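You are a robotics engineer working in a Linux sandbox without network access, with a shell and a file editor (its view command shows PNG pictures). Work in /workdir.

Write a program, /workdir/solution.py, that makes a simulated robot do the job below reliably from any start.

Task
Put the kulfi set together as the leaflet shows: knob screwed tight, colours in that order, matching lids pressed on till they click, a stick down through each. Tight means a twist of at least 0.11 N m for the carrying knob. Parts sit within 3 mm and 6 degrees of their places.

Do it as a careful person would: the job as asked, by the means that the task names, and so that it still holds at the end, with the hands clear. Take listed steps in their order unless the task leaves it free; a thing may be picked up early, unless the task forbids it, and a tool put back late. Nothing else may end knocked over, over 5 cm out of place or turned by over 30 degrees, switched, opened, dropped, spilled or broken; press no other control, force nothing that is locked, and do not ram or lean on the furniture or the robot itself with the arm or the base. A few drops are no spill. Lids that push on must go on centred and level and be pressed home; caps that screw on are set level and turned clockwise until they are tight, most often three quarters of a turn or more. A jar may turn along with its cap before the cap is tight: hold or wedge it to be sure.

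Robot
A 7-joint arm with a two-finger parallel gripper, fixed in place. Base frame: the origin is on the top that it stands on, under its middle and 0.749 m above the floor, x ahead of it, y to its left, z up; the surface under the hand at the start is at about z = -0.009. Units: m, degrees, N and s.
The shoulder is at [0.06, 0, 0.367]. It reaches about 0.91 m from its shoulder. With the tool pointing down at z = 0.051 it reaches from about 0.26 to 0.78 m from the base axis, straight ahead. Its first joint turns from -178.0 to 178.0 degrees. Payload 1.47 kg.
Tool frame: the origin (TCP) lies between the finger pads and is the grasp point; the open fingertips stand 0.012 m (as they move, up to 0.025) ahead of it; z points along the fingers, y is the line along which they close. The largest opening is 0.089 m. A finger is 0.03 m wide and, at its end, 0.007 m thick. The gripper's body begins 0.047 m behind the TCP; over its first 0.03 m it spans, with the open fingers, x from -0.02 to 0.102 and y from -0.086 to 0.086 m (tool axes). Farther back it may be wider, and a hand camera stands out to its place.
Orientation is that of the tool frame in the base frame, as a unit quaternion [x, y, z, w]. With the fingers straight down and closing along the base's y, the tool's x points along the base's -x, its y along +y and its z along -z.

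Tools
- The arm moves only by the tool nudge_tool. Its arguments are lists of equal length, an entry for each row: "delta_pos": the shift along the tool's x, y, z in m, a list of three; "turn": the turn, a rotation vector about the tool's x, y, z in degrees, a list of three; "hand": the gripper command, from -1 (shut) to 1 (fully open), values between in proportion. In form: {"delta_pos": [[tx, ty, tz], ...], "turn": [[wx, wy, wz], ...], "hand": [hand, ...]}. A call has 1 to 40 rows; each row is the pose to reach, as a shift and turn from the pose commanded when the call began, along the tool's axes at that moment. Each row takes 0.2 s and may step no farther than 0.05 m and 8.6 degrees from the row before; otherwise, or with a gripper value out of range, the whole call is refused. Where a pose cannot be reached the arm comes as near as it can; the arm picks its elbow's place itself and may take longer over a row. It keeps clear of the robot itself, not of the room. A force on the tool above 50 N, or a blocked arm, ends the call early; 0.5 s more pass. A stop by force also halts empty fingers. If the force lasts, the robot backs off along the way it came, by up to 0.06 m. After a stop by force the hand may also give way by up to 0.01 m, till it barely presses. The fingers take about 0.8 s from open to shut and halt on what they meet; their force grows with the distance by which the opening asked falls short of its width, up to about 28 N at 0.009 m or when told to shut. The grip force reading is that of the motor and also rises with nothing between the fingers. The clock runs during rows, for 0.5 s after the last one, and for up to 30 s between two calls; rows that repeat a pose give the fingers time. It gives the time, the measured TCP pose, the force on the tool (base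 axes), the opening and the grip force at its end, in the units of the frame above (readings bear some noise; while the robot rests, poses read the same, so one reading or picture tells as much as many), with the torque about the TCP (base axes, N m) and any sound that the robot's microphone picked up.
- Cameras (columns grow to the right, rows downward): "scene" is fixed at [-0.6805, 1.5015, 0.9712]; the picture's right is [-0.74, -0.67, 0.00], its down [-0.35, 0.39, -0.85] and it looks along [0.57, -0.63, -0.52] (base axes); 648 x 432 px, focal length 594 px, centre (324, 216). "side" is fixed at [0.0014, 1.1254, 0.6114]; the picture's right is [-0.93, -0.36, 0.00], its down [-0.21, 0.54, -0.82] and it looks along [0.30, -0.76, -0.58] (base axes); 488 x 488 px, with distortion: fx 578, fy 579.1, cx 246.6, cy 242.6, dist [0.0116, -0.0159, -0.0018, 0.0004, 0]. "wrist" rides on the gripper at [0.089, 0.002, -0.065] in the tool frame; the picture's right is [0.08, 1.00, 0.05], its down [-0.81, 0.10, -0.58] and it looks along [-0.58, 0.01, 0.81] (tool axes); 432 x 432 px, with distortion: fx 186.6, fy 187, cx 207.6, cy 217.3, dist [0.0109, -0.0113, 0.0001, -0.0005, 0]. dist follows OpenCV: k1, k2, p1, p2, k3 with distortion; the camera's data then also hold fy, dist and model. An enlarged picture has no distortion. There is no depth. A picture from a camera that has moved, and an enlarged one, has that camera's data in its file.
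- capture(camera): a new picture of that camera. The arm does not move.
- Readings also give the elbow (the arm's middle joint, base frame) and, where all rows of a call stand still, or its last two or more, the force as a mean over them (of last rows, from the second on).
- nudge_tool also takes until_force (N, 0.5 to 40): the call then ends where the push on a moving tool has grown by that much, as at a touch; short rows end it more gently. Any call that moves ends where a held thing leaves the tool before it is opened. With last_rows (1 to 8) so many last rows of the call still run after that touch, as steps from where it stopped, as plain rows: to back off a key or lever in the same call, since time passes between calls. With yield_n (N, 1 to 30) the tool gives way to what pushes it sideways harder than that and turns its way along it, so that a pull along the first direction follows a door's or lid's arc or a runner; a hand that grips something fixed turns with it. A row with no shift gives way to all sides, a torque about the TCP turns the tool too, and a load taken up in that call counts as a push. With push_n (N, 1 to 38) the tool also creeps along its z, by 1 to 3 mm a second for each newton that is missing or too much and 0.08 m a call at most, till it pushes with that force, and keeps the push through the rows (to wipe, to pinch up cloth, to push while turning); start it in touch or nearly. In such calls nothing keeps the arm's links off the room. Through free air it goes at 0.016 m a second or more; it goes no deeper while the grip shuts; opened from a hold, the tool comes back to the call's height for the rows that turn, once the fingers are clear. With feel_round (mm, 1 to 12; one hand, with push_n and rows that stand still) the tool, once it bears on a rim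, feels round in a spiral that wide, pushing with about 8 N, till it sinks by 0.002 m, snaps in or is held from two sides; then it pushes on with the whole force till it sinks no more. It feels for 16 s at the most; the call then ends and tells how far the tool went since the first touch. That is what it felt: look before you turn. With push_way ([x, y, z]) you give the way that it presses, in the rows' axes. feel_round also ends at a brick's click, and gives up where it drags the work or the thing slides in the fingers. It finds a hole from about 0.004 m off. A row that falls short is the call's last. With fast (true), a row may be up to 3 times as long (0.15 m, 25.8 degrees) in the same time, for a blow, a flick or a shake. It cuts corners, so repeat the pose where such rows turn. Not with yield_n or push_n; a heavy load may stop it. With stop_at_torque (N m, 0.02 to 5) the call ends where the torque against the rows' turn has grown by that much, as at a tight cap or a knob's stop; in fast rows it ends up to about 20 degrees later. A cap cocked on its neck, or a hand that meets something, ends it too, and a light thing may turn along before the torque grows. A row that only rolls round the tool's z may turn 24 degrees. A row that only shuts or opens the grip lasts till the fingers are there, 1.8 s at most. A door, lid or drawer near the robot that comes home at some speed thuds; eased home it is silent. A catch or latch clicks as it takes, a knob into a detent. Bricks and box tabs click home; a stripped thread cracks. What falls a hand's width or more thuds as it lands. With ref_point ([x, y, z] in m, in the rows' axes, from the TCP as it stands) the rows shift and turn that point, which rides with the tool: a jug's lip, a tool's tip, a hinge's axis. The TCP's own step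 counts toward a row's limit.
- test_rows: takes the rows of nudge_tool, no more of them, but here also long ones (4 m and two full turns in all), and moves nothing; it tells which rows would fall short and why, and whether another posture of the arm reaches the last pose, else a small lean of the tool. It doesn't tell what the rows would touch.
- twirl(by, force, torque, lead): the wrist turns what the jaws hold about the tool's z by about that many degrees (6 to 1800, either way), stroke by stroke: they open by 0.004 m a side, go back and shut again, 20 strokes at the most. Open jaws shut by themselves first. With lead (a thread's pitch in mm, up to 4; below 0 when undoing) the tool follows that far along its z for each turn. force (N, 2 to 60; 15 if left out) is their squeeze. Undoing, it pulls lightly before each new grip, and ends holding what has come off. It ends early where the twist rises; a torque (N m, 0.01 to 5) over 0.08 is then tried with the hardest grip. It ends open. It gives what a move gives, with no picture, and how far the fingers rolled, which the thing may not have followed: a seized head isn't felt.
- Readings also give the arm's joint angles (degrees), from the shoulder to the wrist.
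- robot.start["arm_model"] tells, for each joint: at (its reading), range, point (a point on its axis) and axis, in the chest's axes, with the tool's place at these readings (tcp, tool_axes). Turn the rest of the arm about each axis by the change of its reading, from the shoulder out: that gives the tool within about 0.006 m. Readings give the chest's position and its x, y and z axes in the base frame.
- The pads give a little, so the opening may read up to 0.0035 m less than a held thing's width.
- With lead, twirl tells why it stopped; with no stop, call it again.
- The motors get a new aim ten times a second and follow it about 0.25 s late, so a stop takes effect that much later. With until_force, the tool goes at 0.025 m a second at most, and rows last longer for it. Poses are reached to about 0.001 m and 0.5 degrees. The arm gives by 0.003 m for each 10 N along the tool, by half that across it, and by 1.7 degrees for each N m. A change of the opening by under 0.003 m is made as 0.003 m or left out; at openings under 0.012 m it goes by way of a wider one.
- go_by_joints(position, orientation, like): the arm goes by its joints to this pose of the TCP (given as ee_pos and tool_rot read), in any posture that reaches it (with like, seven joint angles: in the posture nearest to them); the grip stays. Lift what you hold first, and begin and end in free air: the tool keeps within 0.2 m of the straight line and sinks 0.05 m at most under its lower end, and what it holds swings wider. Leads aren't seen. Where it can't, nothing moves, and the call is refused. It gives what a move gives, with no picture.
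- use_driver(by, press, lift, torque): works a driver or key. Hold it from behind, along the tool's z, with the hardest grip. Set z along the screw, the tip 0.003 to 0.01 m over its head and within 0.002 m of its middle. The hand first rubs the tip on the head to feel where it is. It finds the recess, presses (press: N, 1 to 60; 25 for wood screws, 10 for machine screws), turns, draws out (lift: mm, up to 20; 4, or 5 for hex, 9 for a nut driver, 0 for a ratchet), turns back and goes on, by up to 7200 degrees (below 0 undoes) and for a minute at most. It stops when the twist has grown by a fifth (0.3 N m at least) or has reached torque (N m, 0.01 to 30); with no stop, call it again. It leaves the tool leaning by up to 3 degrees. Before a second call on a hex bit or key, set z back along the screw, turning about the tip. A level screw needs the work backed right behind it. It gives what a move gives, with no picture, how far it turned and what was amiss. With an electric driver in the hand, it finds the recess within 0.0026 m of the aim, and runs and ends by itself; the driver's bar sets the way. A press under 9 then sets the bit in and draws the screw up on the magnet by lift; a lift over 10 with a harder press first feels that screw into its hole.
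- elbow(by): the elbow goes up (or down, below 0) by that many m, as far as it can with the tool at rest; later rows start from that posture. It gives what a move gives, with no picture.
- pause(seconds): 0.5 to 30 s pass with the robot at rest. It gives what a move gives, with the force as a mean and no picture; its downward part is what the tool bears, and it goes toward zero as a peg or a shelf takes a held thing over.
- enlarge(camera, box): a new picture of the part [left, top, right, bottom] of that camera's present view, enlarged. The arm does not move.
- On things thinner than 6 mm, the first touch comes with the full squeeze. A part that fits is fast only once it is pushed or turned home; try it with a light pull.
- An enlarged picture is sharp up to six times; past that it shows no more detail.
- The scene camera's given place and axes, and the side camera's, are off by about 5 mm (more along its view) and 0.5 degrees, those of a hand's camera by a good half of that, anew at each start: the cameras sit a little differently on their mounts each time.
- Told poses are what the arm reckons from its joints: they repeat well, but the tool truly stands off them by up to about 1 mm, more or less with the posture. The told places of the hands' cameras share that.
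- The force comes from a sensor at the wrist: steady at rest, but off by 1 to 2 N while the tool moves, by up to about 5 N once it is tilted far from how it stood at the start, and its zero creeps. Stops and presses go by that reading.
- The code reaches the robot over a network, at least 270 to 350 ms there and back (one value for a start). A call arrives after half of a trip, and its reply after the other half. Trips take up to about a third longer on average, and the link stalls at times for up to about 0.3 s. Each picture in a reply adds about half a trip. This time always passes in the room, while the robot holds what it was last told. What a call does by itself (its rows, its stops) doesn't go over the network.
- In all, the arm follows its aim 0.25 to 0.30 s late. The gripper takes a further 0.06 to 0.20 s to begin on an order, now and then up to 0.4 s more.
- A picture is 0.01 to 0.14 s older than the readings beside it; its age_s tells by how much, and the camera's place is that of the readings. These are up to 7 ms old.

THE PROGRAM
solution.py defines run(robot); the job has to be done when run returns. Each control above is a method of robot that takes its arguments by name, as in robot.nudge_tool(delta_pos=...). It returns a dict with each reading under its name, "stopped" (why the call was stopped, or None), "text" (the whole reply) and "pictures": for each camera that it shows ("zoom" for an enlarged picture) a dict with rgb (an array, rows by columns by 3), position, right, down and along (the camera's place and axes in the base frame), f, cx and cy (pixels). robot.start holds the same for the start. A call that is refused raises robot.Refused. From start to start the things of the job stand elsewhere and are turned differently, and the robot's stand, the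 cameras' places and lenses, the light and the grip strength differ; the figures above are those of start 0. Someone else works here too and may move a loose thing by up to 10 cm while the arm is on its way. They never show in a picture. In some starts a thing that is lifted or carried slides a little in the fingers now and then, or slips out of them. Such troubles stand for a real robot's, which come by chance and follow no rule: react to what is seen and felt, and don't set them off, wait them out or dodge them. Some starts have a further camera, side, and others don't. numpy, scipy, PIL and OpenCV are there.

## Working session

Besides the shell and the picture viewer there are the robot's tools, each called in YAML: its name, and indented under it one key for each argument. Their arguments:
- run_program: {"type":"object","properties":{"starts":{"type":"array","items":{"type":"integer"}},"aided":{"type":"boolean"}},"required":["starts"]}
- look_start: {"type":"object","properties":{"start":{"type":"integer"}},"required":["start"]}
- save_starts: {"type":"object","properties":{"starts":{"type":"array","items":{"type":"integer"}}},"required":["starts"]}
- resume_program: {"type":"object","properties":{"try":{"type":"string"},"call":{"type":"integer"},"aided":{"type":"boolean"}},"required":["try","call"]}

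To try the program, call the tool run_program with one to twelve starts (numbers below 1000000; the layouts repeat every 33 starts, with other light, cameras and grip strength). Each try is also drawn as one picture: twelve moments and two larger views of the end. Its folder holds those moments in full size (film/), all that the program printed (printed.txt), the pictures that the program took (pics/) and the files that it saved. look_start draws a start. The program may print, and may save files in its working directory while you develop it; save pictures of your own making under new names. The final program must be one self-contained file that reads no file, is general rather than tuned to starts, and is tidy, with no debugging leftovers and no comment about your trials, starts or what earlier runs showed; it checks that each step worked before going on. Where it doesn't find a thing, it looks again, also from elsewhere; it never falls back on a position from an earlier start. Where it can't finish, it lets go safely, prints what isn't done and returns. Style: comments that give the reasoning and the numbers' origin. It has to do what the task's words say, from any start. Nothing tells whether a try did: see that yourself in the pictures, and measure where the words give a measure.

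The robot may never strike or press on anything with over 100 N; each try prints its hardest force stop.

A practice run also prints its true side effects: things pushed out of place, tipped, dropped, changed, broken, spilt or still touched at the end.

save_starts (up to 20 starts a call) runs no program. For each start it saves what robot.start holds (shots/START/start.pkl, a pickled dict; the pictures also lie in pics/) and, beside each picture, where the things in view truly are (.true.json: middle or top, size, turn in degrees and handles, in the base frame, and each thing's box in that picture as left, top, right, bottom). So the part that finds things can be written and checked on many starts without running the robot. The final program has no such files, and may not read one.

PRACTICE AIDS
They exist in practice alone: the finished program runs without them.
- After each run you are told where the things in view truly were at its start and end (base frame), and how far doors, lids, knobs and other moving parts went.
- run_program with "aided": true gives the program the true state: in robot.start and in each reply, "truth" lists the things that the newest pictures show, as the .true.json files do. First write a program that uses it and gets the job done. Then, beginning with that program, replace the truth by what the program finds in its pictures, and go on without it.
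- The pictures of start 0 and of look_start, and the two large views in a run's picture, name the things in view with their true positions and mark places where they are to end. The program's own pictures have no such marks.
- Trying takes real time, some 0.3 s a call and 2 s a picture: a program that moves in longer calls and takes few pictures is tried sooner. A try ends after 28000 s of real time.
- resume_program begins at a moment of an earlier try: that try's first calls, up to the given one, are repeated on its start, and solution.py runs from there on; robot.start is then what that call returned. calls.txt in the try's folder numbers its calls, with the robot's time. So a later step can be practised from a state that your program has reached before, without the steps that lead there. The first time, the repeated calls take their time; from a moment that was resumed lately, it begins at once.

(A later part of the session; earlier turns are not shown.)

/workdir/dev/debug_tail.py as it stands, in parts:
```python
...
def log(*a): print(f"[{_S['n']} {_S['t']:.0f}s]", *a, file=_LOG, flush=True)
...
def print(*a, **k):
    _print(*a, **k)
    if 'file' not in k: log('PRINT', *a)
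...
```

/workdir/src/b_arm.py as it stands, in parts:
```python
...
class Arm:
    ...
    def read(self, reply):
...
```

```bash
cd /workdir/dev; sed -n '70,75p;196,203p' ../runs/035_start248/calls.txt | cut -c1-400; grep -v REFUSED ../runs/035_start248/log.txt | awk -F'[][ ]' '$2>=240 && $2<800' | grep -vE "^      [a-z]|fit_held|approach at|recheck" | cut -c1-200 | head -100
```

```text
70 121.2 s enlarge
71 123.3 s nudge_tool
72 123.6 s enlarge
73 126.8 s nudge_tool
74 129.4 s nudge_tool
75 131.5 s nudge_tool
196 339.6 s nudge_tool
197 341.1 s nudge_tool
198 343.7 s nudge_tool
199 343.9 s enlarge
200 345.5 s nudge_tool
201 347.8 s nudge_tool
202 348.1 s enlarge
203 349.6 s nudge_tool
[268 445s] follow_stand black stand [311.7 243.6  -4.5] tilt 0.0 m 0.76 yaw -67.4
[284 474s] follow_stand black stand [313.1 243.2  -4.5] tilt 0.0 m 0.76 yaw -67.5
[284 474s] take_stock #20
[284 474s] look_round [1, 1, 1, 1, 1, 1, 1]
[285 495s] approach> grip [249.3  85.5  40. ] yaw 136 lean 15 q [  34.  -37.  -21.  160.   -3.   67. -140.]
[291 503s]   #22 measure_straddle black knob [247.2  85.    1.6] tilt 0.7 m 0.63 d(tool) [ 0.2  0.  -0.3] turn [0.5 0.5 0.1]
[293 508s] close opening 28.7 of 29.1 held [-6.  -0.1 36.2] F [-0.1 -0.2  0.7] q [  16.   14.    8.  166.   39.   14. -175.]
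[293 508s] approach> grip [310.3 244.8 140.9] yaw -74 lean 15 q [ 12. -23.  40. 151.  -0.  44.  80.]
[299 521s]   #23 measure_set_down black stand [313.2 243.4  -4.6] tilt 0.1 m 0.60 d(tool) [-0.1 -0.2  0.1] turn [-0.  -0.1  0.2]
[307 534s] lower False off [0. 0. 0.] foot-seat [ 0.5  0.4 14.6] F [-0.   0.3 -0.1] q [ -2.  -6.  52. 155. -19.  27.  97.]
[309 536s]   #28 measure_set_down black stand [312.7 243.5  -4.9] tilt 0.2 m 0.62 d(tool) [-0.7 -0.1  0.3] turn [ 0.3 -0.2 -1. ]
[317 547s] lower False off [0. 0. 0.] foot-seat [ 0.6 -0.1 14. ] F [ 0.3  0.1 -0.5] q [ -3.  -6.  53. 155. -20.  27.  97.]
[322 554s] lower False off [-0.8  0.5  0. ] foot-seat [-1.2 -0.1 11.3] F [ -0.    0.2 -10.7] q [ -3.  -6.  53. 156. -20.  27.  98.]
[327 561s] lower False off [ 0.8 -0.5  0. ] foot-seat [ 0.9 -1.2 13.6] F [ -0.1   0.5 -10.9] q [ -3.  -6.  53. 155. -20.  27.  97.]
[332 568s] lower False off [0. 1. 0.] foot-seat [-0.5  0.4 14.1] F [  0.1   0.5 -10.6] q [ -3.  -6.  53. 155. -19.  27.  97.]
[337 575s] lower False off [-0. -1.  0.] foot-seat [-0.6 -0.4 13.2] F [ -0.3   0.6 -10.6] q [ -3.  -7.  53. 156. -19.  27.  97.]
[342 582s] lower False off [-0.8 -0.5  0. ] foot-seat [-1.8 -0.8 13.9] F [  0.2   0.7 -10.8] q [ -3.  -7.  54. 156. -18.  27.  96.]
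[347 589s] lower False off [0.8 0.5 0. ] foot-seat [ 0.8  0.8 13.6] F [  0.3   0.  -10.7] q [ -4.  -7.  54. 156. -19.  26.  97.]
[349 591s]   #45 measure_set_down black stand [311.9 243.3  -6.8] tilt 0.5 m 0.15 d(tool) [-1.7  0.5  2. ] turn [ 0.7 -0.1 -0.8]
[349 591s] SETBACK Unseen the black stand is not where it should be
[349 591s] approach> grip [249.3  85.5  40. ] yaw 136 lean 15 q [  34.  -37.  -21.  160.   -3.   67. -140.]
[351 599s] heard thud [0.2678, 0.0791, 0.2458] 0.0287
[357 613s] put_back [252.1  83.5  40.4]
[411 680s] follow_stand black stand [319.8 213.4  -4.5] tilt 0.0 m 0.76 yaw -46.9
[426 707s] follow_stand black stand [320.9 213.3  -4.5] tilt 0.0 m 0.76 yaw -46.9
[426 707s] take_stock #48
[426 707s] look_round [1, 1, 1, 1, 1, 1, 1]
[427 728s] approach> grip [249.8  88.   40.4] yaw 35 lean -10 q [ 25. -40.   7. 163.  -1.  65. -30.]
[433 737s]   #50 measure_straddle black knob [248.9  84.1   1.3] tilt 0.2 m 0.80 d(tool) [ 0.4 -0.  -0.3] turn [ 0.  -0.2 -0. ]
[435 742s] close opening 29.0 of 29.1 held [ 4.7  0.2 35.5] F [ 0.3 -0.4  0.5] q [ 21.  14.  -4. 168. -49.   8.   6.]
[435 742s] approach> grip [322.6 214.7 141.1] yaw 1 lean -10 q [ 43. -11.  -3. 141.  -1.  60.   0.]
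[441 750s]   #51 measure_set_down black stand [320.8 212.9  -4.1] tilt 0.1 m 0.78 d(tool) [-0.4  0.3 -0.3] turn [ 0.  -0.1  0. ]
[447 761s] lower True off [0. 0. 0.] foot-seat [-0.1 -0.   1.9] F [-0.2  0.2  0.5] q [ 41.   3.  -1. 147.  -0.  40.  -0.]
[451 767s] approach> grip [321.  213.1 141.7] yaw 91 lean 0 q [ 41. -19.  -2. 151.  -1.  49. -90.]
[455 772s]   #54 measure_screw black knob [320.8 213.4 107.6] tilt 0.3 m 0.72 d(tool) [ 0.2  0.1 -2. ] turn [ 0.1  0.2 -0. ]
[457 774s]   #55 measure_straddle black knob [321.  213.2 107.9] tilt 0.2 m 0.65 d(tool) [-0.1  0.  -2.3] turn [0.2 0.1 0. ]
[459 779s] close opening 29.0 of 29.1 held [-0.3 -0.  36.7] F [1.6 0.9 0.2] q [ 42.  -2.  -2. 156.  -0.  26. -90.]
[463 794s] close opening 29.0 of 29.1 held [-0.3 -0.2 35.8] F [ 1.   0.4 -0.1] q [ 37.  -2.   2. 156.   1.  26. -91.]
[467 811s] close opening 29.0 of 29.1 held [-0.3 -0.5 36.4] F [0.7 0.2 0.3] q [ 33.  -2.   6. 156.   1.  26. -92.]
[471 826s] close opening 29.0 of 29.1 held [-0.8 -0.4 36. ] F [0.5 0.2 0.2] q [ 31.  -2.   9. 156.   1.  26. -91.]
[475 841s] close opening 29.0 of 29.1 held [-0.4 -0.3 36.6] F [0.8 0.5 0.1] q [ 28.  -2.  11. 156.   1.  26. -92.]
[479 856s] close opening 29.0 of 29.1 held [-0.6 -0.5 35.9] F [1.1 0.7 0. ] q [ 27.  -2.  12. 156.   1.  26. -91.]
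[483 871s] close opening 29.0 of 29.1 held [-0.6 -0.5 36.3] F [ 1.   0.4 -0.2] q [ 26.  -2.  14. 156.   2.  26. -92.]
[487 886s] close opening 29.0 of 29.1 held [-0.6 -0.4 36. ] F [ 1.4  1.  -0.2] q [ 25.  -2.  14. 156.   1.  25. -92.]
[491 900s] close opening 29.0 of 29.1 held [-1.  -0.6 36.6] F [0.6 0.  0. ] q [ 24.  -2.  16. 156.   1.  25. -92.]
[495 915s] close opening 29.0 of 29.1 held [-0.8 -0.5 36.3] F [ 1.4  0.5 -0.2] q [ 24.  -1.  16. 156.   1.  25. -91.]
[499 930s] close opening 29.0 of 29.1 held [-0.4 -0.3 36.8] F [ 1.2  0.7 -0.1] q [ 23.  -1.  16. 156.   2.  25. -92.]
[503 944s] close opening 29.0 of 29.1 held [-0.7 -0.6 36.1] F [ 0.7  0.2 -0.1] q [ 23.  -1.  17. 156.   1.  25. -92.]
[507 959s] close opening 29.0 of 29.1 held [-0.5 -0.4 36.6] F [ 1.7  0.8 -0.1] q [ 22.  -1.  17. 156.   1.  25. -92.]
[511 974s] close opening 29.0 of 29.1 held [-0.5 -0.1 36. ] F [ 0.7  0.  -0. ] q [ 22.  -1.  18. 156.   1.  25. -92.]
[515 989s] close opening 29.0 of 29.1 held [-0.7 -0.3 35.7] F [1.2 0.7 0.3] q [ 22.  -1.  18. 156.   1.  24. -91.]
[527 1010s] close opening 29.7 of 29.1 held [-0.3 -0.3 35.9] F [-0.  -0.3  0.1] q [ 21.  -1.  18. 156.   1.  25. -92.]
[531 1015s] screw None M [ 3.  4. 50.] F [ 0.2 -0.3 -0. ] z [320.9 213.7 134. ]
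[533 1018s]   #56 measure_inspect black knob [320.5 213.6 101.1] tilt 0.3 m 0.79 d(tool) [ 0.7  0.  -3. ] turn [0.3 0.  0. ]
[533 1018s] persist> ======== pink mould r 0.346 real 1075
[535 1022s] approach> grip [247.3 437.4  99.6] yaw -7 lean 0 q [ 10.   4.  58. 118.  -4.  60.  10.]
[541 1030s]   #58 measure_straddle pink mould [248.7 436.7  -0.2] tilt 0.3 m 0.91 d(tool) [ 0.   0.3 -0.1] turn [ 0.  -0.3 -0. ]
[543 1035s] close opening 39.6 of 41.0 held [ 0.8  0.2 97.3] F [ 0.3 -0.1  0.4] q [ 28.  32.  37. 125. -35.  34.  32.]
[543 1035s] approach> grip [361.9 169.6 100.7] yaw -39 lean -0 q [ 32. -23.  -2. 142.  -1.  60.  40.]
[549 1046s]   #59 measure_set_down pink ring [358.9 170.7  -4.2] tilt 2.5 m 0.85 d(tool) [-0.4 -1.1 -0.2] turn [-0.4 -2.5  0. ]
[557 1064s] lower True off [0. 0. 0.] foot-seat [-0.7  1.  -0.3] F [-0.1  0.   0.3] q [ 29.   8.   0. 155.   2.  17.  38.]
[560 1070s]   #62 measure_inspect pink mould [361.6 171.5   3.4] tilt 0.2 m 0.89 d(tool) [ 0.1 -0.7 -0.3] turn [ 0.  -0.2  0. ]
[560 1070s] persist> ======== pink mould r 0.338 real 1125
[562 1074s] approach> grip [153.3 518.9  98.1] yaw -40 lean 0 q [ 79.  12.   1. 106.  -0.  63.  40.]
[568 1081s]   #64 measure_straddle pink mould [153.7 518.4  -0.5] tilt 0.3 m 0.89 d(tool) [-0.1  0.  -0.4] turn [-0.  -0.3 -0. ]
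[570 1086s] close opening 39.3 of 41.0 held [-0.2  0.7 97.5] F [ 0.3 -0.1  0.5] q [ 76.  32.   4. 115.  -4.  33.  42.]
[570 1086s] approach> grip [279.9 257.  100.7] yaw -59 lean -0 q [ 51. -25.  -2. 144.  -1.  61.  60.]
[576 1095s]   #65 measure_set_down pink ring [279.2 256.2  -4.3] tilt 0.4 m 0.90 d(tool) [-0.3  0.6 -0.2] turn [-0.3 -0.2  0. ]
[577 1099s] TEXT nudge_tool [0.2802, 0.2569, 0.1751] 0.036 [0.3, 0.2, 0.2] stopped in row 10: the held thing left the tool; the commanded pose is now the measured one
[577 1099s] SETBACK Slipped it slipped out of the fingers
[611 1137s] follow_stand black stand [319.5 213.9  -4.5] tilt 0.0 m 0.76 yaw -46.6
[627 1166s] follow_stand black stand [320.4 213.5  -4.5] tilt 0.0 m 0.76 yaw -46.6
[627 1166s] take_stock #66
[642 1222s]   #67 look_round pink mould [281.1 256.1   3. ] tilt 1.0 m 0.90 d(tool) [-0.1 -0.8  0.6] turn [-0.2 -0.4 -0.1]
[642 1222s] look_round [2, 2, 1, 1, 1, 1, 1]
[643 1225s] approach> grip [279.4 256.  100.7] yaw 121 lean 0 q [  49.  -25.    1.  145.   -1.   60. -120.]
[649 1232s]   #68 measure_straddle pink mould [279.7 255.9   3.9] tilt 0.3 m 0.88 d(tool) [ 0.3  0.2 -0.8] turn [ 0.4  1.2 -0. ]
[651 1237s] close opening 38.9 of 41.0 held [-0.3  0.2 98. ] F [0.3 0.3 0.1] q [  48.    6.    1.  157.   -3.   16. -118.]
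[651 1237s] approach> grip [279.2 257.  100.7] yaw 120 lean -0 q [  51.  -25.   -1.  144.   -1.   61. -120.]
[657 1246s]   #69 measure_set_down pink ring [279.6 255.8  -4.4] tilt 0.3 m 0.76 d(tool) [-0.6 -0.8 -0.1] turn [ 0.3  0.  -0. ]
[665 1264s] lower True off [0. 0. 0.] foot-seat [ 0.2 -0.3 -0.2] F [ 0.3 -0.3  0.1] q [  50.    6.   -0.  157.   -2.   16. -118.]
[668 1269s]   #72 measure_inspect pink mould [279.5 255.3   3.4] tilt 0.3 m 0.92 d(tool) [-0.3 -0.6 -0.3] turn [ 0.2  0.2 -0. ]
[668 1269s] persist> ======== yellow mould r 0.284 real 1327
[670 1273s] approach> grip [193.9 416.6  99.2] yaw -22 lean -5 q [ 52.  -1.  19. 121.   2.  65.  20.]
[676 1283s]   #74 measure_straddle yellow mould [193.5 415.1  -0.8] tilt 0.3 m 0.91 d(tool) [-0.1  0.3  0.1] turn [-0.1 -0.3  0. ]
[678 1287s] close opening 38.3 of 41.0 held [ 7.6 -0.1 98.2] F [ 0.3 -0.1  0.3] q [ 56.  22.  15. 131.  -8.  32.  27.]
[678 1287s] approach> grip [262.9 200.2 100.6] yaw -5 lean -5 q [ 35. -32.   8. 148.   5.  69.   0.]
[684 1298s]   #75 measure_set_down yellow ring [262.4 198.9  -3.7] tilt 0.3 m 0.89 d(tool) [-0.1  0.5 -0.8] turn [-0.2 -0.2  0. ]
[692 1315s] lower True off [0. 0. 0.] foot-seat [ 0.1 -0.2 -0.9] F [-0.6 -0.5  0. ] q [ 33.   1.  12. 162.   0.  21.   4.]
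[695 1321s]   #78 measure_inspect yellow mould [263.1 198.8   4. ] tilt 0.1 m 0.93 d(tool) [ 0.4  0.5 -0.3] turn [-0.1 -0.1  0. ]
[695 1321s] persist> ======== yellow mould r 0.391 real 1381
[697 1325s] approach> grip [270.  582.9  95.3] yaw -20 lean 0 q [71. 31. -1. 78.  0. 71. 20.]
[703 1335s]   #80 measure_straddle yellow mould [269.1 581.3  -0.8] tilt 0.4 m 0.94 d(tool) [ 0.2  0.2 -0.5] turn [-0.  -0.4  0. ]
[705 1339s] close opening 38.9 of 41.0 held [ 0.2 -0.1 97.7] F [0.4 0.1 0.1] q [69. 46.  2. 90. -2. 44. 22.]
[705 1339s] approach> grip [378.7 227.3 100.7] yaw 4 lean 0 q [ 56. -14. -19. 135.  -5.  59.   0.]
[711 1349s]   #81 measure_set_down yellow ring [376.7 225.8  -4.2] tilt 2.5 m 0.81 d(tool) [ 0.1 -0.6 -0.2] turn [-0.5 -2.4 -0. ]
[719 1367s] lower True off [0. 0. 0.] foot-seat [-0.2 -0.2 -0.3] F [ 0.4 -0.3  0.9] q [ 50.  14. -13. 145.   8.  21. -10.]
[722 1372s]   #84 measure_inspect yellow mould [377.3 227.    3.4] tilt 0.2 m 0.95 d(tool) [-1.1  0.1 -0.2] turn [ 0.1 -0.2 -0. ]
[722 1372s] persist> ======== green mould r 0.289 real 1431
[724 1376s] approach> grip [  5.1 491.9  94.8] yaw -6 lean -5 q [ 69.  11.  29. 107.  -5.  68.  10.]
```

View /workdir/runs/035_start248/film.png

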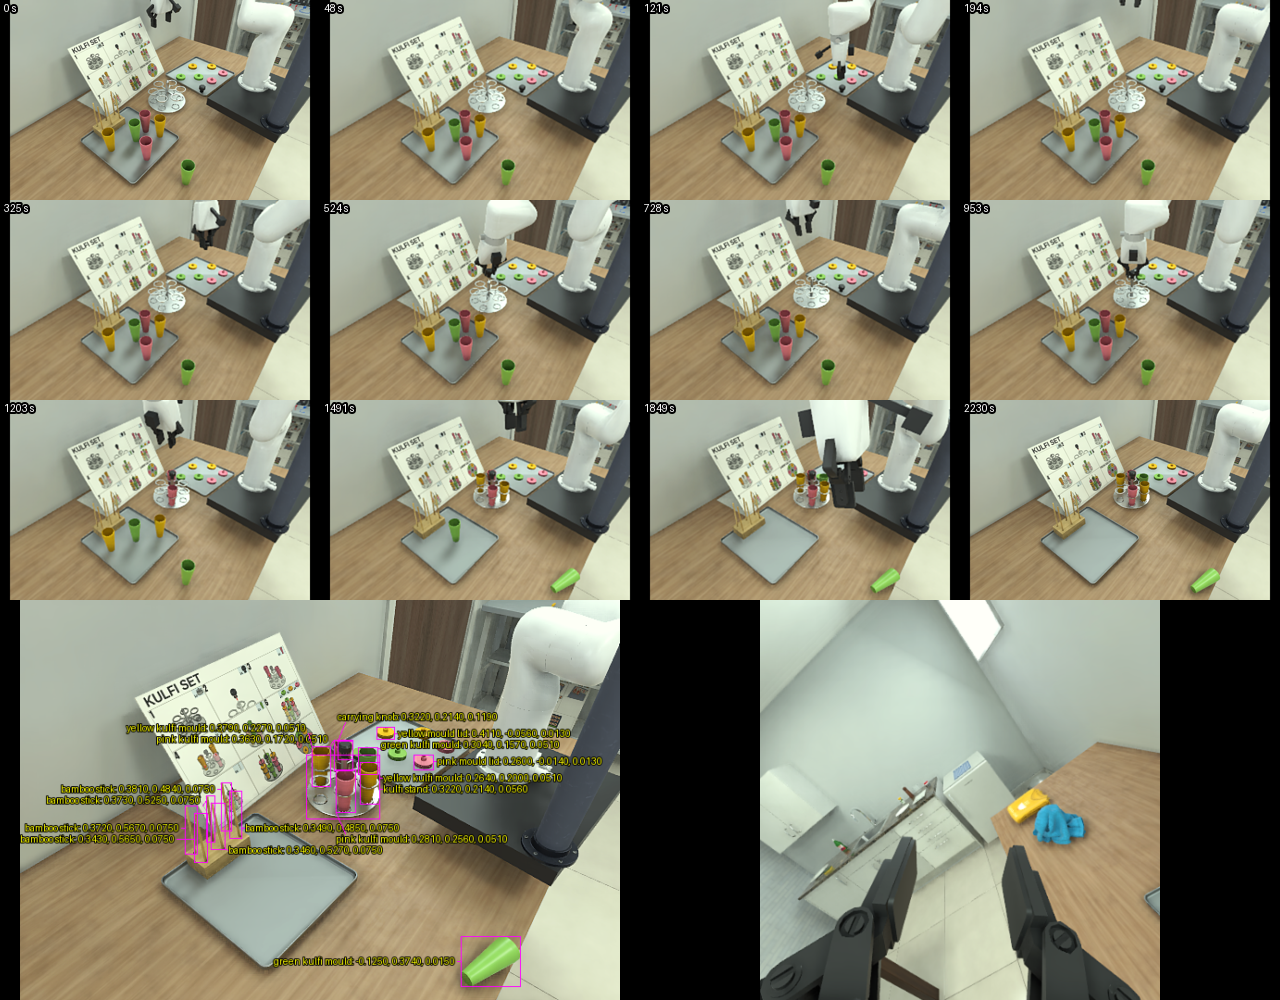

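```bash
cd /workdir/dev; python3 - <<'P'
import glob,re
for f in sorted(glob.glob('../runs/03[135]_start*/log.txt')+glob.glob('../runs/029_start*/log.txt')):
    L=open(f).read().split('persist>')
    if len(L)<2 or 'knob' not in L[1][:30]: continue
    st=re.search(r'study black stand \[(.*?)\].* s ([\d.]+) mount \[(.*?)\]',L[0])
    lo=re.findall(r'lower (\w+) off .*? foot-seat \[(.*?)\]',L[1])
    le=re.findall(r'lean (-?\d+)',L[1])
    ms=re.search(r'measure_screw.*d\(tool\) \[(.*?)\]',L[1])
    oth={k:[float(x.split()[2]) for S in L[2:] if k in S[:30] for r,x in re.findall(r'lower (True) off .*? foot-seat \[(.*?)\]',S)] for k in ('mould','lid','stick')}
    import numpy as np
    print(f[8:-8],'s',st.group(2),'mz',st.group(3).split()[2],'lean',le[0],'knob',[x.split()[2] for r,x in lo][-1:],'screw dz',ms and ms.group(1).split()[2],' '.join(f'{k} {min(v):.1f}..{max(v):.1f}' for k,v in oth.items() if v))
P
grep -E "fit_held black" ../runs/035_start248/log.txt | cut -c1-75 | awk 'NR%2'
```

```text
029_start165 s 0.997 mz 3.7 lean -5 knob ['-0.1'] screw dz 0.5 mould -1.3..-0.2 lid 0.1..1.0 stick -2.0..0.4
029_start168 s 0.973 mz 1.3 lean 0 knob ['0.4'] screw dz -1.4 mould -2.8..2.0 lid -0.4..0.3 stick -6.4..-1.2
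029_start173 s 1.060 mz 1.2 lean -5 knob ['0.5'] screw dz -1.2 mould -2.4..-1.3 lid 0.0..0.8 stick -3.0..-0.6
029_start177 s 0.982 mz -3.1 lean -5 knob ['0.1'] screw dz 0.4 mould -1.9..-0.8 lid 0.5..1.2 stick -3.4..-0.2
029_start184 s 0.964 mz -1.7 lean -25 knob ['1.4'] screw dz -1.5 mould -1.8..0.7 lid 0.2..1.0 stick -1.6..-0.9
029_start185 s 1.081 mz -0.9 lean -15 knob ['2.2'] screw dz -2. mould -0.6..0.6 lid 0.5..1.0 stick -2.7..-0.1
031_start132 s 0.994 mz 2.6 lean -5 knob ['0.3'] screw dz -0.5 mould -1.3..-1.0 lid 0.1..1.0 stick -2.3..0.7
031_start208 s 1.051 mz -5.8 lean -5 knob ['2.3'] screw dz -2.8 mould -1.9..-0.1 lid 0.0..0.8 stick -1.8..-0.5
031_start209 s 1.015 mz -7.3 lean -10 knob ['2.2'] screw dz -2.9 mould -1.4..-0.6 lid 0.3..1.2 stick -2.7..-0.6
031_start211 s 1.072 mz 2.9 lean 5 knob ['0.7'] screw dz -1.5 mould -1.7..-0.3 lid 0.2..0.6 stick -1.5..0.7
031_start212 s 1.072 mz 1.1 lean -5 knob ['1.5'] screw dz -2.3 mould -2.3..-0.9 lid 0.1..0.8 stick -2.2..-0.9
031_start214 s 1.044 mz 2.6 lean -5 knob ['0.5'] screw dz -0.7 mould -1.8..-0.7 lid 0.0..0.6 stick -2.6..-0.8
031_start215 s 0.923 mz -3.2 lean -10 knob ['2.'] screw dz -2.7 mould -2.1..-0.2 lid 0.0..0.5 stick -2.6..-1.7
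031_start219 s 1.049 mz -0.3 lean 0 knob ['0.6'] screw dz -1.3 mould -1.3..-0.7 lid 0.4..0.6
031_start220 s 0.978 mz -0.4 lean 0 knob ['2.4'] screw dz -3.1 mould -2.1..-1.1 lid 0.0..0.7 stick -2.6..-1.5
031_start221 s 1.032 mz -0.8 lean -15 knob ['0.7'] screw dz -1.4 mould -2.0..-0.7 lid 0.3..0.9 stick -2.0..-0.8
031_start222 s 1.001 mz -3.8 lean 0 knob ['1.9'] screw dz -2.8 mould -1.7..-0.5 lid 0.1..0.8 stick -1.7..-0.3
033_start213 s 1.019 mz -2.2 lean -10 knob ['2.4'] screw dz -2.6 mould -2.3..0.4 lid 0.3..0.7 stick -2.3..-0.4
033_start223 s 0.962 mz 1.9 lean -5 knob ['0.7'] screw dz -1.3 mould -1.4..1.1 lid 0.1..0.8 stick -2.3..0.0
033_start224 s 0.941 mz 1.6 lean 0 knob ['-0.'] screw dz -1.1 mould -2.3..-1.2 lid 0.0..0.3 stick -4.1..-1.3
033_start225 s 1.067 mz -3.8 lean 0 knob ['-0.'] screw dz -2.4 mould -2.0..-0.8 lid 0.1..0.7 stick -2.5..-0.6
033_start226 s 0.918 mz 0.2 lean -5 knob ['0.7'] screw dz -1.5 mould -2.4..-1.3 lid -0.3..0.8 stick -2.2..-1.2
033_start227 s 1.070 mz -4. lean 0 knob ['1.1'] screw dz -1.3 mould -2.1..0.5
033_start228 s 0.980 mz -3.2 lean -5 knob ['1.2'] screw dz -2.2 mould -1.6..-0.8 lid 0.2..0.7 stick -2.2..0.1
033_start229 s 0.986 mz 1.6 lean -10 knob ['0.'] screw dz -0.9 mould -1.9..2.0 lid 0.0..0.3 stick -1.7..-1.0
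033_start230 s 0.935 mz 3. lean 0 knob ['1.1'] screw dz -1.9 mould -1.4..-0.6 lid 0.1..0.8 stick -2.9..-0.2
033_start233 s 0.982 mz 7.5 lean -5 knob ['0.6'] screw dz -1.8 mould -1.3..1.0 lid -0.0..1.1 stick -1.5..0.3
033_start235 s 1.074 mz -3.4 lean 0 knob ['2.'] screw dz -2.9 mould -1.1..-0.3 lid 0.2..0.9 stick -1.6..2.2
033_start236 s 0.944 mz -0.7 lean -5 knob ['0.'] screw dz -1. mould -1.8..-1.2 lid -0.1..0.8 stick -2.6..-1.2
035_start237 s 1.021 mz -8.2 lean -10 knob ['1.8'] screw dz -2.2 mould -1.8..2.2 lid 0.2..0.7 stick -3.1..-1.0
035_start238 s 0.981 mz 4.5 lean -5 knob ['2.5'] screw dz -2.6 mould -0.9..0.1
035_start239 s 1.066 mz -3.3 lean -5 knob ['1.4'] screw dz -1.8 mould -1.7..-0.5 lid 0.1..0.9 stick -3.6..-0.6
035_start240 s 1.011 mz -3.3 lean 0 knob ['0.4'] screw dz -1.2 mould -1.8..-0.7 lid 0.0..0.7 stick -2.1..-1.2
035_start241 s 1.051 mz 0. lean -5 knob ['2.3'] screw dz -2.6 mould -2.0..-0.7 lid 0.1..0.6 stick -2.2..-1.0
035_start242 s 1.014 mz -1.1 lean -10 knob ['2.'] screw dz -2.7 mould -2.1..-0.1 lid 0.2..0.6 stick -1.4..0.0
035_start243 s 0.977 mz 0.6 lean -5 knob ['-0.4'] screw dz -0.5 mould -2.3..-1.5 lid 0.0..0.8 stick -3.0..-1.2
035_start244 s 1.071 mz 2.8 lean -10 knob ['0.3'] screw dz -1.1 mould -1.9..-0.2 lid -0.2..0.7 stick -2.0..-1.0
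035_start245 s 1.075 mz 0.4 lean -5 knob ['1.7'] screw dz -2.5 mould -1.7..-0.5 lid 0.1..0.6 stick -2.3..-0.2
035_start246 s 1.020 mz 0.1 lean -10 knob ['2.4'] screw dz -3. mould -1.1..0.1 lid -0.0..0.6 stick -1.4..-0.6
035_start247 s 1.047 mz -3.4 lean -5 knob ['0.'] screw dz -0.6 mould -1.5..-0.7 lid 0.2..0.8 stick -2.4..0.0
035_start248 s 0.932 mz 7.6 lean -10 knob ['1.9'] screw dz -2. mould -0.9..-0.2
[195 337s]   #13 fit_held black knob [317.5 248.3 131.8] tilt 0.3 m 0.65 d(
[199 344s]   #15 fit_held black knob [316.8 247.8 107.9] tilt 0.1 m 0.60 d(
[207 358s]   #18 fit_held black knob [263.2  78.5  72.5] tilt 0.8 m 0.61 d(
[302 526s]   #24 fit_held black knob [313.9 243.3 127.9] tilt 1.2 m 0.59 d(
[306 531s]   #26 fit_held black knob [313.5 243.5 108. ] tilt 0.1 m 0.56 d(
[312 540s]   #29 fit_held black knob [312.5 244.1 130.5] tilt 0.1 m 0.58 d(
[316 546s]   #31 fit_held black knob [313.  243.7 110.7] tilt 0.1 m 0.58 d(
[321 552s]   #33 fit_held black knob [312.6 243.6 108. ] tilt 0.2 m 0.55 d(
[326 560s]   #35 fit_held black knob [312.9 241.3 108.9] tilt 0.2 m 0.55 d(
[331 566s]   #37 fit_held black knob [312.2 243.3 108.8] tilt 0.2 m 0.54 d(
[336 573s]   #39 fit_held black knob [312.1 241.7 108.5] tilt 0.2 m 0.55 d(
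[341 580s]   #41 fit_held black knob [311.3 241.4 108.9] tilt 0.3 m 0.56 d(
[346 587s]   #43 fit_held black knob [313.4 243.2 109. ] tilt 0.1 m 0.56 d(
[354 602s]   #46 fit_held black knob [264.6  80.6  73. ] tilt 1.1 m 0.62 d(
[444 755s]   #52 fit_held black knob [320.6 213.2 131.5] tilt 0.1 m 0.65 d(
```

```bash
cd /workdir/dev; cat ../runs/035_start248/log.txt | awk -F'[][ ]' '$2>=724 && $2<915' | grep -vE "^      [a-z]|fit_held|approach at|recheck" | cut -c1-220 | awk '{k=$1" "$3; if(k!=p||$3!="REFUSED")print; p=k}' | head -50; awk -F'[][ ]' '$2>=296 && $2<=301' ../runs/035_start238/log.txt | cut -c1-220 | tail -8
```

```text
[724 1376s] approach> grip [  5.1 491.9  94.8] yaw -6 lean -5 q [ 69.  11.  29. 107.  -5.  68.  10.]
[730 1385s]   #86 measure_straddle green mould [  5.4 490.7  -4.7] tilt 0.3 m 0.85 d(tool) [-0.2 -0.   0.1] turn [ 0.  -0.3 -0. ]
[732 1389s] close opening 39.6 of 41.0 held [ 7.  -1.  97.3] F [ 0.5 -0.1  0.4] q [ 73.  33.  23. 117. -20.  39.  20.]
[732 1389s] approach> grip [304.2 156.4 100.6] yaw -13 lean -5 q [ 29. -31.   3. 148.   3.  68.  10.]
[733 1392s] heard thud [0.0059, 0.492, 0.2103] 0.0356
[733 1392s] TEXT nudge_tool [0.0059, 0.492, 0.2103] 0.0356 [0.2, -0.4, 0.4] heard: thud | stopped in row 11: the held thing left the tool; the commanded pose is now the measured one
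[733 1392s] SETBACK Slipped it slipped out of the fingers
[766 1428s] follow_stand black stand [319.4 214.2  -4.5] tilt 0.0 m 0.76 yaw -46.6
[782 1457s] follow_stand black stand [320.4 213.4  -4.5] tilt 0.0 m 0.76 yaw -46.6
[782 1457s] take_stock #87
[783 1491s] REFUSED go_by_joints it found no way there; nothing moved [ 22. -50.  89. 111.  35.  83. 110.]
[784 1493s] REFUSED go_by_joints it found no way there; nothing moved [ 40. -38.  49. 118.  25.  82.  48.]
[785 1495s] REFUSED go_by_joints it found no way there; nothing moved [ 40. -38.  49. 118.  25.  82.  48.]
[785 1495s] SETBACK Setback the arm finds no way there
[787 1502s] REFUSED go_by_joints it found no way there; nothing moved [-117.  -23.  -44.  129.  -21.   72.   84.]
[788 1505s] REFUSED go_by_joints it found no way there; nothing moved [-117.  -23.  -44.  129.  -21.   72.   84.]
[789 1507s] REFUSED go_by_joints it found no way there; nothing moved [-117.  -23.  -44.  129.  -21.   72.   84.]
[790 1508s] REFUSED go_by_joints it found no way there; nothing moved [-117.  -23.  -44.  129.  -21.   72.   84.]
[791 1510s] REFUSED go_by_joints it found no way there; nothing moved [-113.  -22.  -43.  129.  -20.   73.   82.]
[791 1510s] SETBACK Setback the arm finds no way there
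[791 1510s] REFUSED go_by_joints it found no way there; nothing moved [-134.  -24.  -65.  128.  -33.   65.   53.]
[791 1510s] SETBACK Setback the arm finds no way there
[791 1510s] REFUSED go_by_joints it found no way there; nothing moved [-132.  -27.  -65.  126.  -35.   68.   18.]
[791 1510s] SETBACK Setback the arm finds no way there
[797 1526s]   #88 look_round green mould [-114.8  416.     7.8] tilt 83.7 m 0.81 d(tool) [-0.8 -0.4  2.9] turn [-0.2 -1.1  0.2]
[797 1526s] look_round [2, 2, 2, 1, 2, 2, 1]
[798 1530s] approach> grip [241.3 493.8  97.8] yaw -10 lean -5 q [ 66.  15.   4. 100.  -0.  70.  10.]
[804 1540s]   #90 measure_straddle green mould [240.8 492.4  -0.5] tilt 0.3 m 0.94 d(tool) [ 0.1  0.1 -0.6] turn [ 0.  -0.3 -0. ]
[806 1544s] close opening 39.6 of 41.0 held [ 7.8 -0.  97.7] F [0.3 0.  0.8] q [ 64.  34.   6. 110.  -4.  41.  12.]
[806 1544s] approach> grip [304.2 156.3 100.6] yaw -13 lean -5 q [ 29. -31.   3. 148.   3.  68.  10.]
[812 1555s]   #91 measure_set_down green ring [303.2 156.4  -3.7] tilt 0.2 m 0.88 d(tool) [ 0.3 -0.4 -0.8] turn [ 0.  -0.2  0. ]
[820 1574s] lower True off [0. 0. 0.] foot-seat [-0.5  0.1 -0.6] F [-0.5  0.   0.4] q [ 27.   2.   5. 161.   3.  22.   9.]
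[823 1579s]   #94 measure_inspect green mould [302.9 156.6   3.8] tilt 0.2 m 0.95 d(tool) [-0.4 -0.6 -0. ] turn [-0.2 -0.   0. ]
[823 1579s] persist> ======== green mould r 0.388 real 1624
[825 1587s] approach> grip [-144.5  331.3   34.8] yaw 83 lean -60 q [ 60. -35.  79. 130.   1.  65.  50.]
[826 1590s] REFUSED go_by_joints it found no way there; nothing moved [ 60. -35.  79. 130.   1.  65.  50.]
[827 1592s] REFUSED go_by_joints it found no way there; nothing moved [ 49. -18.  56. 127.   7.  64.  30.]
[827 1592s] SETBACK Setback the arm finds no way there
[828 1600s] approach> grip [-144.5  331.3   34.8] yaw -97 lean 60 q [  60.  -35.   79.  130.    1.   65. -130.]
[828 1600s] REFUSED go_by_joints it found no way there; nothing moved [  60.  -35.   79.  130.    1.   65. -130.]
[828 1600s] SETBACK Setback the arm finds no way there
[829 1608s] approach> grip [-144.8  330.    35. ] yaw 83 lean -45 q [  20.  -29.  132.  110.  155.  -64. -100.]
[832 1615s] REFUSED go_by_joints it found no way there; nothing moved [   5.  -55.   43.  120.  163.  -34. -101.]
[833 1618s] REFUSED go_by_joints it found no way there; nothing moved [   5.  -55.   43.  120.  163.  -34. -101.]
[834 1620s] REFUSED go_by_joints it found no way there; nothing moved [ 38. -61.  27. 135. 149. -19. -88.]
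[834 1620s] SETBACK Setback the arm finds no way there
[892 1693s] follow_stand black stand [319.2 214.   -4.5] tilt 0.0 m 0.76 yaw -46.7
[908 1721s] follow_stand black stand [320.1 213.4  -4.5] tilt 0.0 m 0.76 yaw -46.9
[908 1721s] take_stock #95
[909 1755s] REFUSED go_by_joints it found no way there; nothing moved [ 22. -50.  90. 111.  35.  83. 110.]
[299 696s] REFUSED go_by_joints it found no way there; nothing moved [ 66. -45.  23. 142. 147. -17. -38.]
[299 696s] REFUSED go_by_joints it found no way there; nothing moved [ 59. -32.  34. 137. 146. -26. -37.]
[299 696s] REFUSED go_by_joints it found no way there; nothing moved [ 55. -26.  40. 135. 146. -30. -37.]
[300 699s] REFUSED go_by_joints it found no way there; nothing moved [ 55. -26.  40. 135. 146. -30. -37.]
[300 699s] REFUSED go_by_joints it found no way there; nothing moved [ 56. -24.  41. 135. 145. -31. -36.]
[300 699s] REFUSED go_by_joints it found no way there; nothing moved [ 56. -23.  41. 135. 144. -32. -35.]
[300 699s] SETBACK Setback the arm finds no way there
[300 699s] REFUSED go_by_joints it found no way there; nothing moved [ 78. -70.   0. 150. 144.   0. -35.]
```

```bash
cd /workdir/dev; python3 - <<'P'
import glob,re
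for f in sorted(glob.glob('../runs/0*_start*/log.txt')):
    L=open(f).read().split('persist>')
    if len(L)<2 or 'knob' not in L[1][:30] or '248' in f: continue
    if 'lower False' in L[1] or 'SETBACK' in L[1] and 'DROP' not in L[1]:
        print(f[8:-8]); print('\n'.join('   '+l[:150] for l in L[1].split('\n') if re.search('lower|SETBACK',l))[:700])
P
```

```text
020_start66
   [82 139s] lower False off [0. 0. 0.] foot-seat [ 0.  -0.1  4.4] F [-0.4 -0.1  0.6] q [ 35.  13.  23. 132. -11.  41. -14.]
   [88 150s] lower True off [0. 0. 0.] foot-seat [ 0.1 -0.9 -0.7] F [-0.3 -2.6  2.1] q [ 35.  14.  23. 132. -11.  40. -13.]
020_start67
   [80 131s] lower False off [0. 0. 0.] foot-seat [-0.2 -0.   4.9] F [-0.4 -0.3  0.1] q [ 32. -16.  -5. 165.  -3.  36.   0.]
   [86 140s] lower False off [0. 0. 0.] foot-seat [ 0.2 -0.4  4.8] F [-0.3  0.1  0.3] q [ 32. -16.  -5. 166.  -3.  36.  -0.]
   [89 146s] lower False off [0.8 0.5 0. ] foot-seat [1.3 1.  6.1] F [-0.4  0.4  0.4] q [ 32. -16.  -5. 165.  -3.  36.  -1.]
   [92 151s] lower False off [-0.8 -0.5  0. ] foot-seat [-0.5  0.2  4.3] F [-0.7  0.1 -0.1] q [ 32. -16.  -5. 166.  -3.  36.  -0.]
   [95 156s] lower False off [0. 1. 0.] foot-seat [0.7 0.4 5.5] F [-0.3 -0.2  0.1] q [ 32. -16.  -5. 165.  -3.  36.  -1.]
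   [98 162s] lower False off [-0. -1.  0.] foot-seat [-0.  -0.5  4.7] F 
023_start100
   [81 134s] lower False off [0. 0. 0.] foot-seat [ 0.1 -0.5  5. ] F [-0.3 -0.2  0.2] q [ 32. -16.  -5. 165.  -2.  36.  -1.]
   [87 144s] lower False off [0. 0. 0.] foot-seat [-0.1 -0.1  4.5] F [-0.1  0.1 -0.2] q [ 31. -16.  -4. 165.  -2.  36.  -1.]
   [90 150s] lower False off [0.8 0.5 0. ] foot-seat [0.6 0.3 4.9] F [-0.1  0.   0.3] q [ 31. -16.  -4. 165.  -2.  36.  -1.]
   [93 156s] lower True off [-0.8 -0.5  0. ] foot-seat [-1.1 -0.1  0. ] F [-0.2  1.5 -0.3] q [ 31. -16.  -4. 166.  -2.  35.  -1.]
023_start118
   [82 133s] lower False off [0. 0. 0.] foot-seat [-0.1  0.1  4.4] F [-0.8  0.4 -0.2] q [ 97. -21. -82. 155.   6.  44.  53.]
   [88 143s] lower True off [0. 0. 0.] foot-seat [-0.2  0.6  1.2] F [0.3 2.8 0.1] q [ 98. -19. -83. 155.  10.  44.  50.]
025_start107
   [86 148s] lower False off [0. 0. 0.] foot-seat [-0.2 -0.2 14.9] F [ 0.1 -0.2 -0.2] q [ 37. -19.   7. 163.   5.  41.  10.]
   [94 162s] lower True off [0. 0. 0.] foot-seat [-0.5 -0.3  0.7] F [-2.5 -1.1  2. ] q [ 37. -16.   7. 163.   6.  37.   9.]
025_start132
   [87 147s] lower False off [0. 0. 0.] foot-seat [-0.6  0.9 14.1] F [ 0.4  0.3 -0.4] q [ 41.  12.  17. 133.  -8.  41. -16.]
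   [97 162s] lower False off [0. 0. 0.] foot-seat [ 0.   0.1 14.3] F [ 0.4 -0.2 -0.5] q [ 40.  12.  18. 133.  -8.  41. -16.]
   [102 168s] lower False off [0.2 0.9 0. ] foot-seat [ 0.1  1.7 13.4] F [-0.1  0.1  0.1] q [ 40.  12.  18. 132.  -8.  41. -16.]
   [107 176s] lower False off [-0.2 -0.9  0. ] foot-seat [-0.8 -1.  14.4] F [-0.1 -0.2 -0.2] q [ 40.  12.  18. 133.  -8.  41. -16.]
   [112 182s] lower False off [-0.7  0.6  0. ] foot-seat [-0.5  1.1 14. ] F [-0.  -0.3 -0.2] q [ 40.  12.  18. 133.  -8.  41. -16.]
   [115 189s] lower True off [ 0.7 -0.6  0. ] foot-seat [
025_start140
   [87 144s] lower False off [0. 0. 0.] foot-seat [-0.1 -0.5 15.4] F [-0.3  0.2  0. ] q [ 37. -19.   7. 163.   5.  41.   9.]
   [97 159s] lower False off [0. 0. 0.] foot-seat [-0.5 -0.6 14.7] F [ 0.  -0.4 -0.1] q [ 37. -19.   8. 163.   5.  40.   9.]
   [102 166s] lower False off [0.8 0.5 0. ] foot-seat [ 0.8  0.3 14.7] F [-0.2  0.  -0.2] q [ 36. -18.   8. 163.   5.  40.   9.]
   [107 173s] lower False off [-0.8 -0.5  0. ] foot-seat [-0.6 -1.4 14.3] F [-0.1 -0.2 -0.3] q [ 36. -19.   8. 163.   6.  40.   9.]
   [112 180s] lower False off [0. 1. 0.] foot-seat [-0.1  0.7 15.4] F [ 0.  -0.1 -0.2] q [ 36. -18.   8. 163.   6.  40.   9.]
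   [117 186s] lower False off [-0. -1.  0.] foot-seat [-0.5 -1.
025_start151
   [64 87s] SETBACK Unseen no black knob is in sight
   [134 243s] lower False off [0. 0. 0.] foot-seat [-0.2  0.6 13.7] F [ 0.2 -0.1 -0.5] q [ 94. -21. -78. 155.   6.  46.  54.]
   [144 258s] lower False off [0. 0. 0.] foot-seat [-0.6  0.7 13.9] F [-0.3  0.5 -0.2] q [ 93. -20. -77. 155.   8.  46.  52.]
   [149 265s] lower False off [ 0.7 -0.6  0. ] foot-seat [ 1.1 -0.5 14.1] F [ 0.2 -0.   0. ] q [ 93. -19. -77. 155.   9.  46.  52.]
   [152 270s] lower True off [-0.7  0.6  0. ] foot-seat [-0.9  1.5  1.1] F [-0.4  0.7  0.4] q [100. -17. -83. 155.  13.  44.  49.]
029_start165
   [88 147s] lower False off [0. 0. 0.] foot-seat [-0.6 -0.5 14.5] F [ 0.1  0.  -0. ] q [ 44.   9.  14. 136.  -4.  36. -19.]
   [96 161s] lower True off [0. 0. 0.] foot-seat [-0.6 -0.6 -0.1] F [-1.3 -1.8 -0.3] q [ 44.  11.  14. 137.  -6.  34. -18.]
029_start173
   [86 134s] lower False off [0. 0. 0.] foot-seat [ 0.1 -0.9 15.5] F [-0.  -0.3  0.2] q [ 37. -19.   7. 163.   5.  40.  10.]
   [96 148s] lower False off [0. 0. 0.] foot-seat [-0.5 -0.3 14.2] F [ 0.3 -0.1 -0.3] q [ 37. -19.   8. 164.   6.  40.  10.]
   [101 155s] lower False off [0.8 0.5 0. ] foot-seat [-0.   0.1 14.7] F [-0.3 -0.6 -0.2] q [ 37. -19.   8. 163.   6.  40.   9.]
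   [104 161s] lower True off [-0.8 -0.5  0. ] foot-seat [-0.7 -0.1  0.5] F [-0.3 -0.   0.6] q [ 37. -16.   8. 164.   6.  36.  10.]
029_start177
   [86 147s] lower False off [0. 0. 0.] foot-seat [ 0.3 -0.3 13.8] F [0.2 0.  0.3] q [-62.  12.   5. 130.   1.  42.  32.]
   [96 161s] lower False off [0. 0. 0.] foot-seat [-0.2  0.3 14.4] F [-0.2  0.2 -0.3] q [-61.  12.   4. 130.   1.  42.  32.]
   [101 168s] lower False off [ 0. -1.  0.] foot-seat [-0.1 -1.5 14. ] F [-0.1  0.1 -0.1] q [-61.  12.   3. 130.   1.  42.  31.]
   [104 174s] lower True off [0. 1. 0.] foot-seat [-0.4  1.1  0.1] F [-0.4 -0.   0. ] q [-60.  14.   3. 131.   1.  40.  31.]
029_start184
   [86 145s] lower False off [0. 0. 0.] foot-seat [ 0.4 -0.  14.3] F [-0.1  0.1 -0.5] q [ 33.   2.   0. 144.   6.  59.   9.]
   [94 159s] lower True off [0. 0. 0.] foot-seat [-1.1 -0.9  1.4] F [-0.7 -0.6  0.6] q [ 32.   4.   1. 145.   6.  56.   9.]
030_start37
   [86 141s] lower False off [0. 0. 0.] foot-seat [-0.8  0.2 13.9] F [ 0.1 -0.2  0.2] q [   9.   -2.    1.  146.   -0.   35. -130.]
   [88 144s] SETBACK Unseen the black stand is not where it should be
   [165 290s] SETBACK Slipped dropped
   [219 363s] SETBACK Setback the hand finds no way to the black knob
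   [219 363s] SETBACK Unseen the hand finds no way to the black knob
   [272 465s] SETBACK Setback the hand finds no way to the black knob
   [272 465s] SETBACK Unseen the hand finds no way to the black knob
   [325 568s] SETBACK Setback the hand finds no way to the black knob
   [325 568s] SETBACK Unseen the hand finds no way to the black knob
031_start132
   [87 150s] lower False off [0. 0. 0.] foot-seat [-0.  -0.2 14.2] F [-0.2 -0.3  0.1] q [ 40.  12.  18. 132.  -8.  41. -15.]
   [95 163s] lower True off [0. 0. 0.] foot-seat [ 0.4 -0.6  0.3] F [ 0.4 -1.6 -0. ] q [ 40.  14.  18. 133. -10.  39. -14.]
031_start214
   [71 124s] SETBACK Unseen the black knob is not where it should be
   [159 306s] lower False off [0. 0. 0.] foot-seat [ 1.4  1.3 19.9] F [-0.9 -2.9 17. ] q [ 80.  20. -38. 126.   6.  79. -14.]
   [168 319s] lower False off [0. 0. 0.] foot-seat [ 0.8  1.2 18.2] F [-0.3 -2.2 10.7] q [ 80.  20. -38. 126.   6.  78. -14.]
   [173 325s] lower False off [-0.6 -0.7  0. ] foot-seat [ 0.5  0.6 18. ] F [ 1.  -0.9  9.7] q [ 80.  19. -38. 127.   5.  78. -13.]
   [178 331s] lower False off [0.6 0.7 0. ] foot-seat [ 1.4  1.7 17.6] F [ 1.4 -1.1  9.2] q [ 79.  20. -37. 126.   6.  78. -13.]
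   [183 338s] lower False off [-0.9  0.2  0. ] foot-seat [-2.   0.3 14.6] F [-0.9 -1.2  0.3] q [ 79.  19. -37. 127.   
033_start225
   [72 120s] SETBACK Unseen the black knob is not where it should be
   [160 293s] lower False off [0. 0. 0.] foot-seat [ 0.3 -0.4 14. ] F [-0.   0.1  0. ] q [ -57.   67.   55.  138.   16.   62. -136.]
   [167 306s] lower True off [0. 0. 0.] foot-seat [ 0.8 -0.6 -0. ] F [ 0.5 -0.3 -0.6] q [ -56.   69.   53.  136.   15.   62. -137.]
033_start226
   [87 150s] lower False off [0. 0. 0.] foot-seat [-0.3  0.4 14.3] F [-0.1 -0.2  0.1] q [ 37. -12.   6. 161.   4.  36.   9.]
   [95 164s] lower True off [0. 0. 0.] foot-seat [-0.5 -0.5  0.7] F [-0.1 -0.2  0.1] q [ 36.  -9.   6. 161.   4.  33.   9.]
033_start228
   [86 149s] lower False off [0. 0. 0.] foot-seat [ 0.4  0.5 14.7] F [-0.3  0.2 -0.2] q [ 28. -22.   3. 168.   2.  39.  -1.]
   [94 162s] lower True off [0. 0. 0.] foot-seat [-0.3 -0.2  1.2] F [-1.  -1.7 -1.8] q [ 28. -19.   3. 169.   2.  35.  -1.]
033_start229
   [70 124s] SETBACK Unseen the black knob is not where it should be
   [163 312s] lower True off [0. 0. 0.] foot-seat [0.  0.6 0. ] F [ 0.3  2.6 -0.5] q [ -1.  31.   1. 119.  -0.  92.   0.]
033_start233
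   [85 148s] lower False off [0. 0. 0.] foot-seat [ 0.2 -0.  13.7] F [ 0.  -0.1  0.1] q [ 30.  -9.   0. 156.  -0.  38.   0.]
   [95 163s] lower False off [0. 0. 0.] foot-seat [-0.1  0.1 13.2] F [0.  0.2 0. ] q [ 29.  -9.   1. 156.  -0.  37.   0.]
   [98 168s] lower True off [-0.8 -0.5  0. ] foot-seat [-0.6 -0.4  0.6] F [ 1.1  0.5 -2.9] q [ 29.  -7.   1. 157.  -0.  35.   0.]
033_start235
   [62 83s] SETBACK Unseen no black knob is in sight
   [155 277s] lower True off [0. 0. 0.] foot-seat [-0.5  0.7  2. ] F [-0.9  2.3 -0.4] q [  6.   0.   4. 146.   1.  33.  60.]
035_start242
   [87 154s] lower False off [0. 0. 0.] foot-seat [-0.6 -0.  13.9] F [0.4 0.4 0.3] q [ 35.  -6.  17. 156.  15.  20. 148.]
   [95 169s] lower True off [0. 0. 0.] foot-seat [-0.5  0.4  2. ] F [-0.9 -0.1  0.1] q [ 34.  -3.  18. 157.  15.  17. 148.]
035_start244
   [86 148s] lower False off [0. 0. 0.] foot-seat [ 0.2 -0.2 14.8] F [-0.2  0.1 -0.2] q [  7. -18.   7. 162.   4.  46.   0.]
   [94 163s] lower True off [0. 0. 0.] foot-seat [-0.2  0.   0.3] F [-1.4  2.1 -0.3] q [  7. -15.   7. 162.   4.  42.   1.]
```

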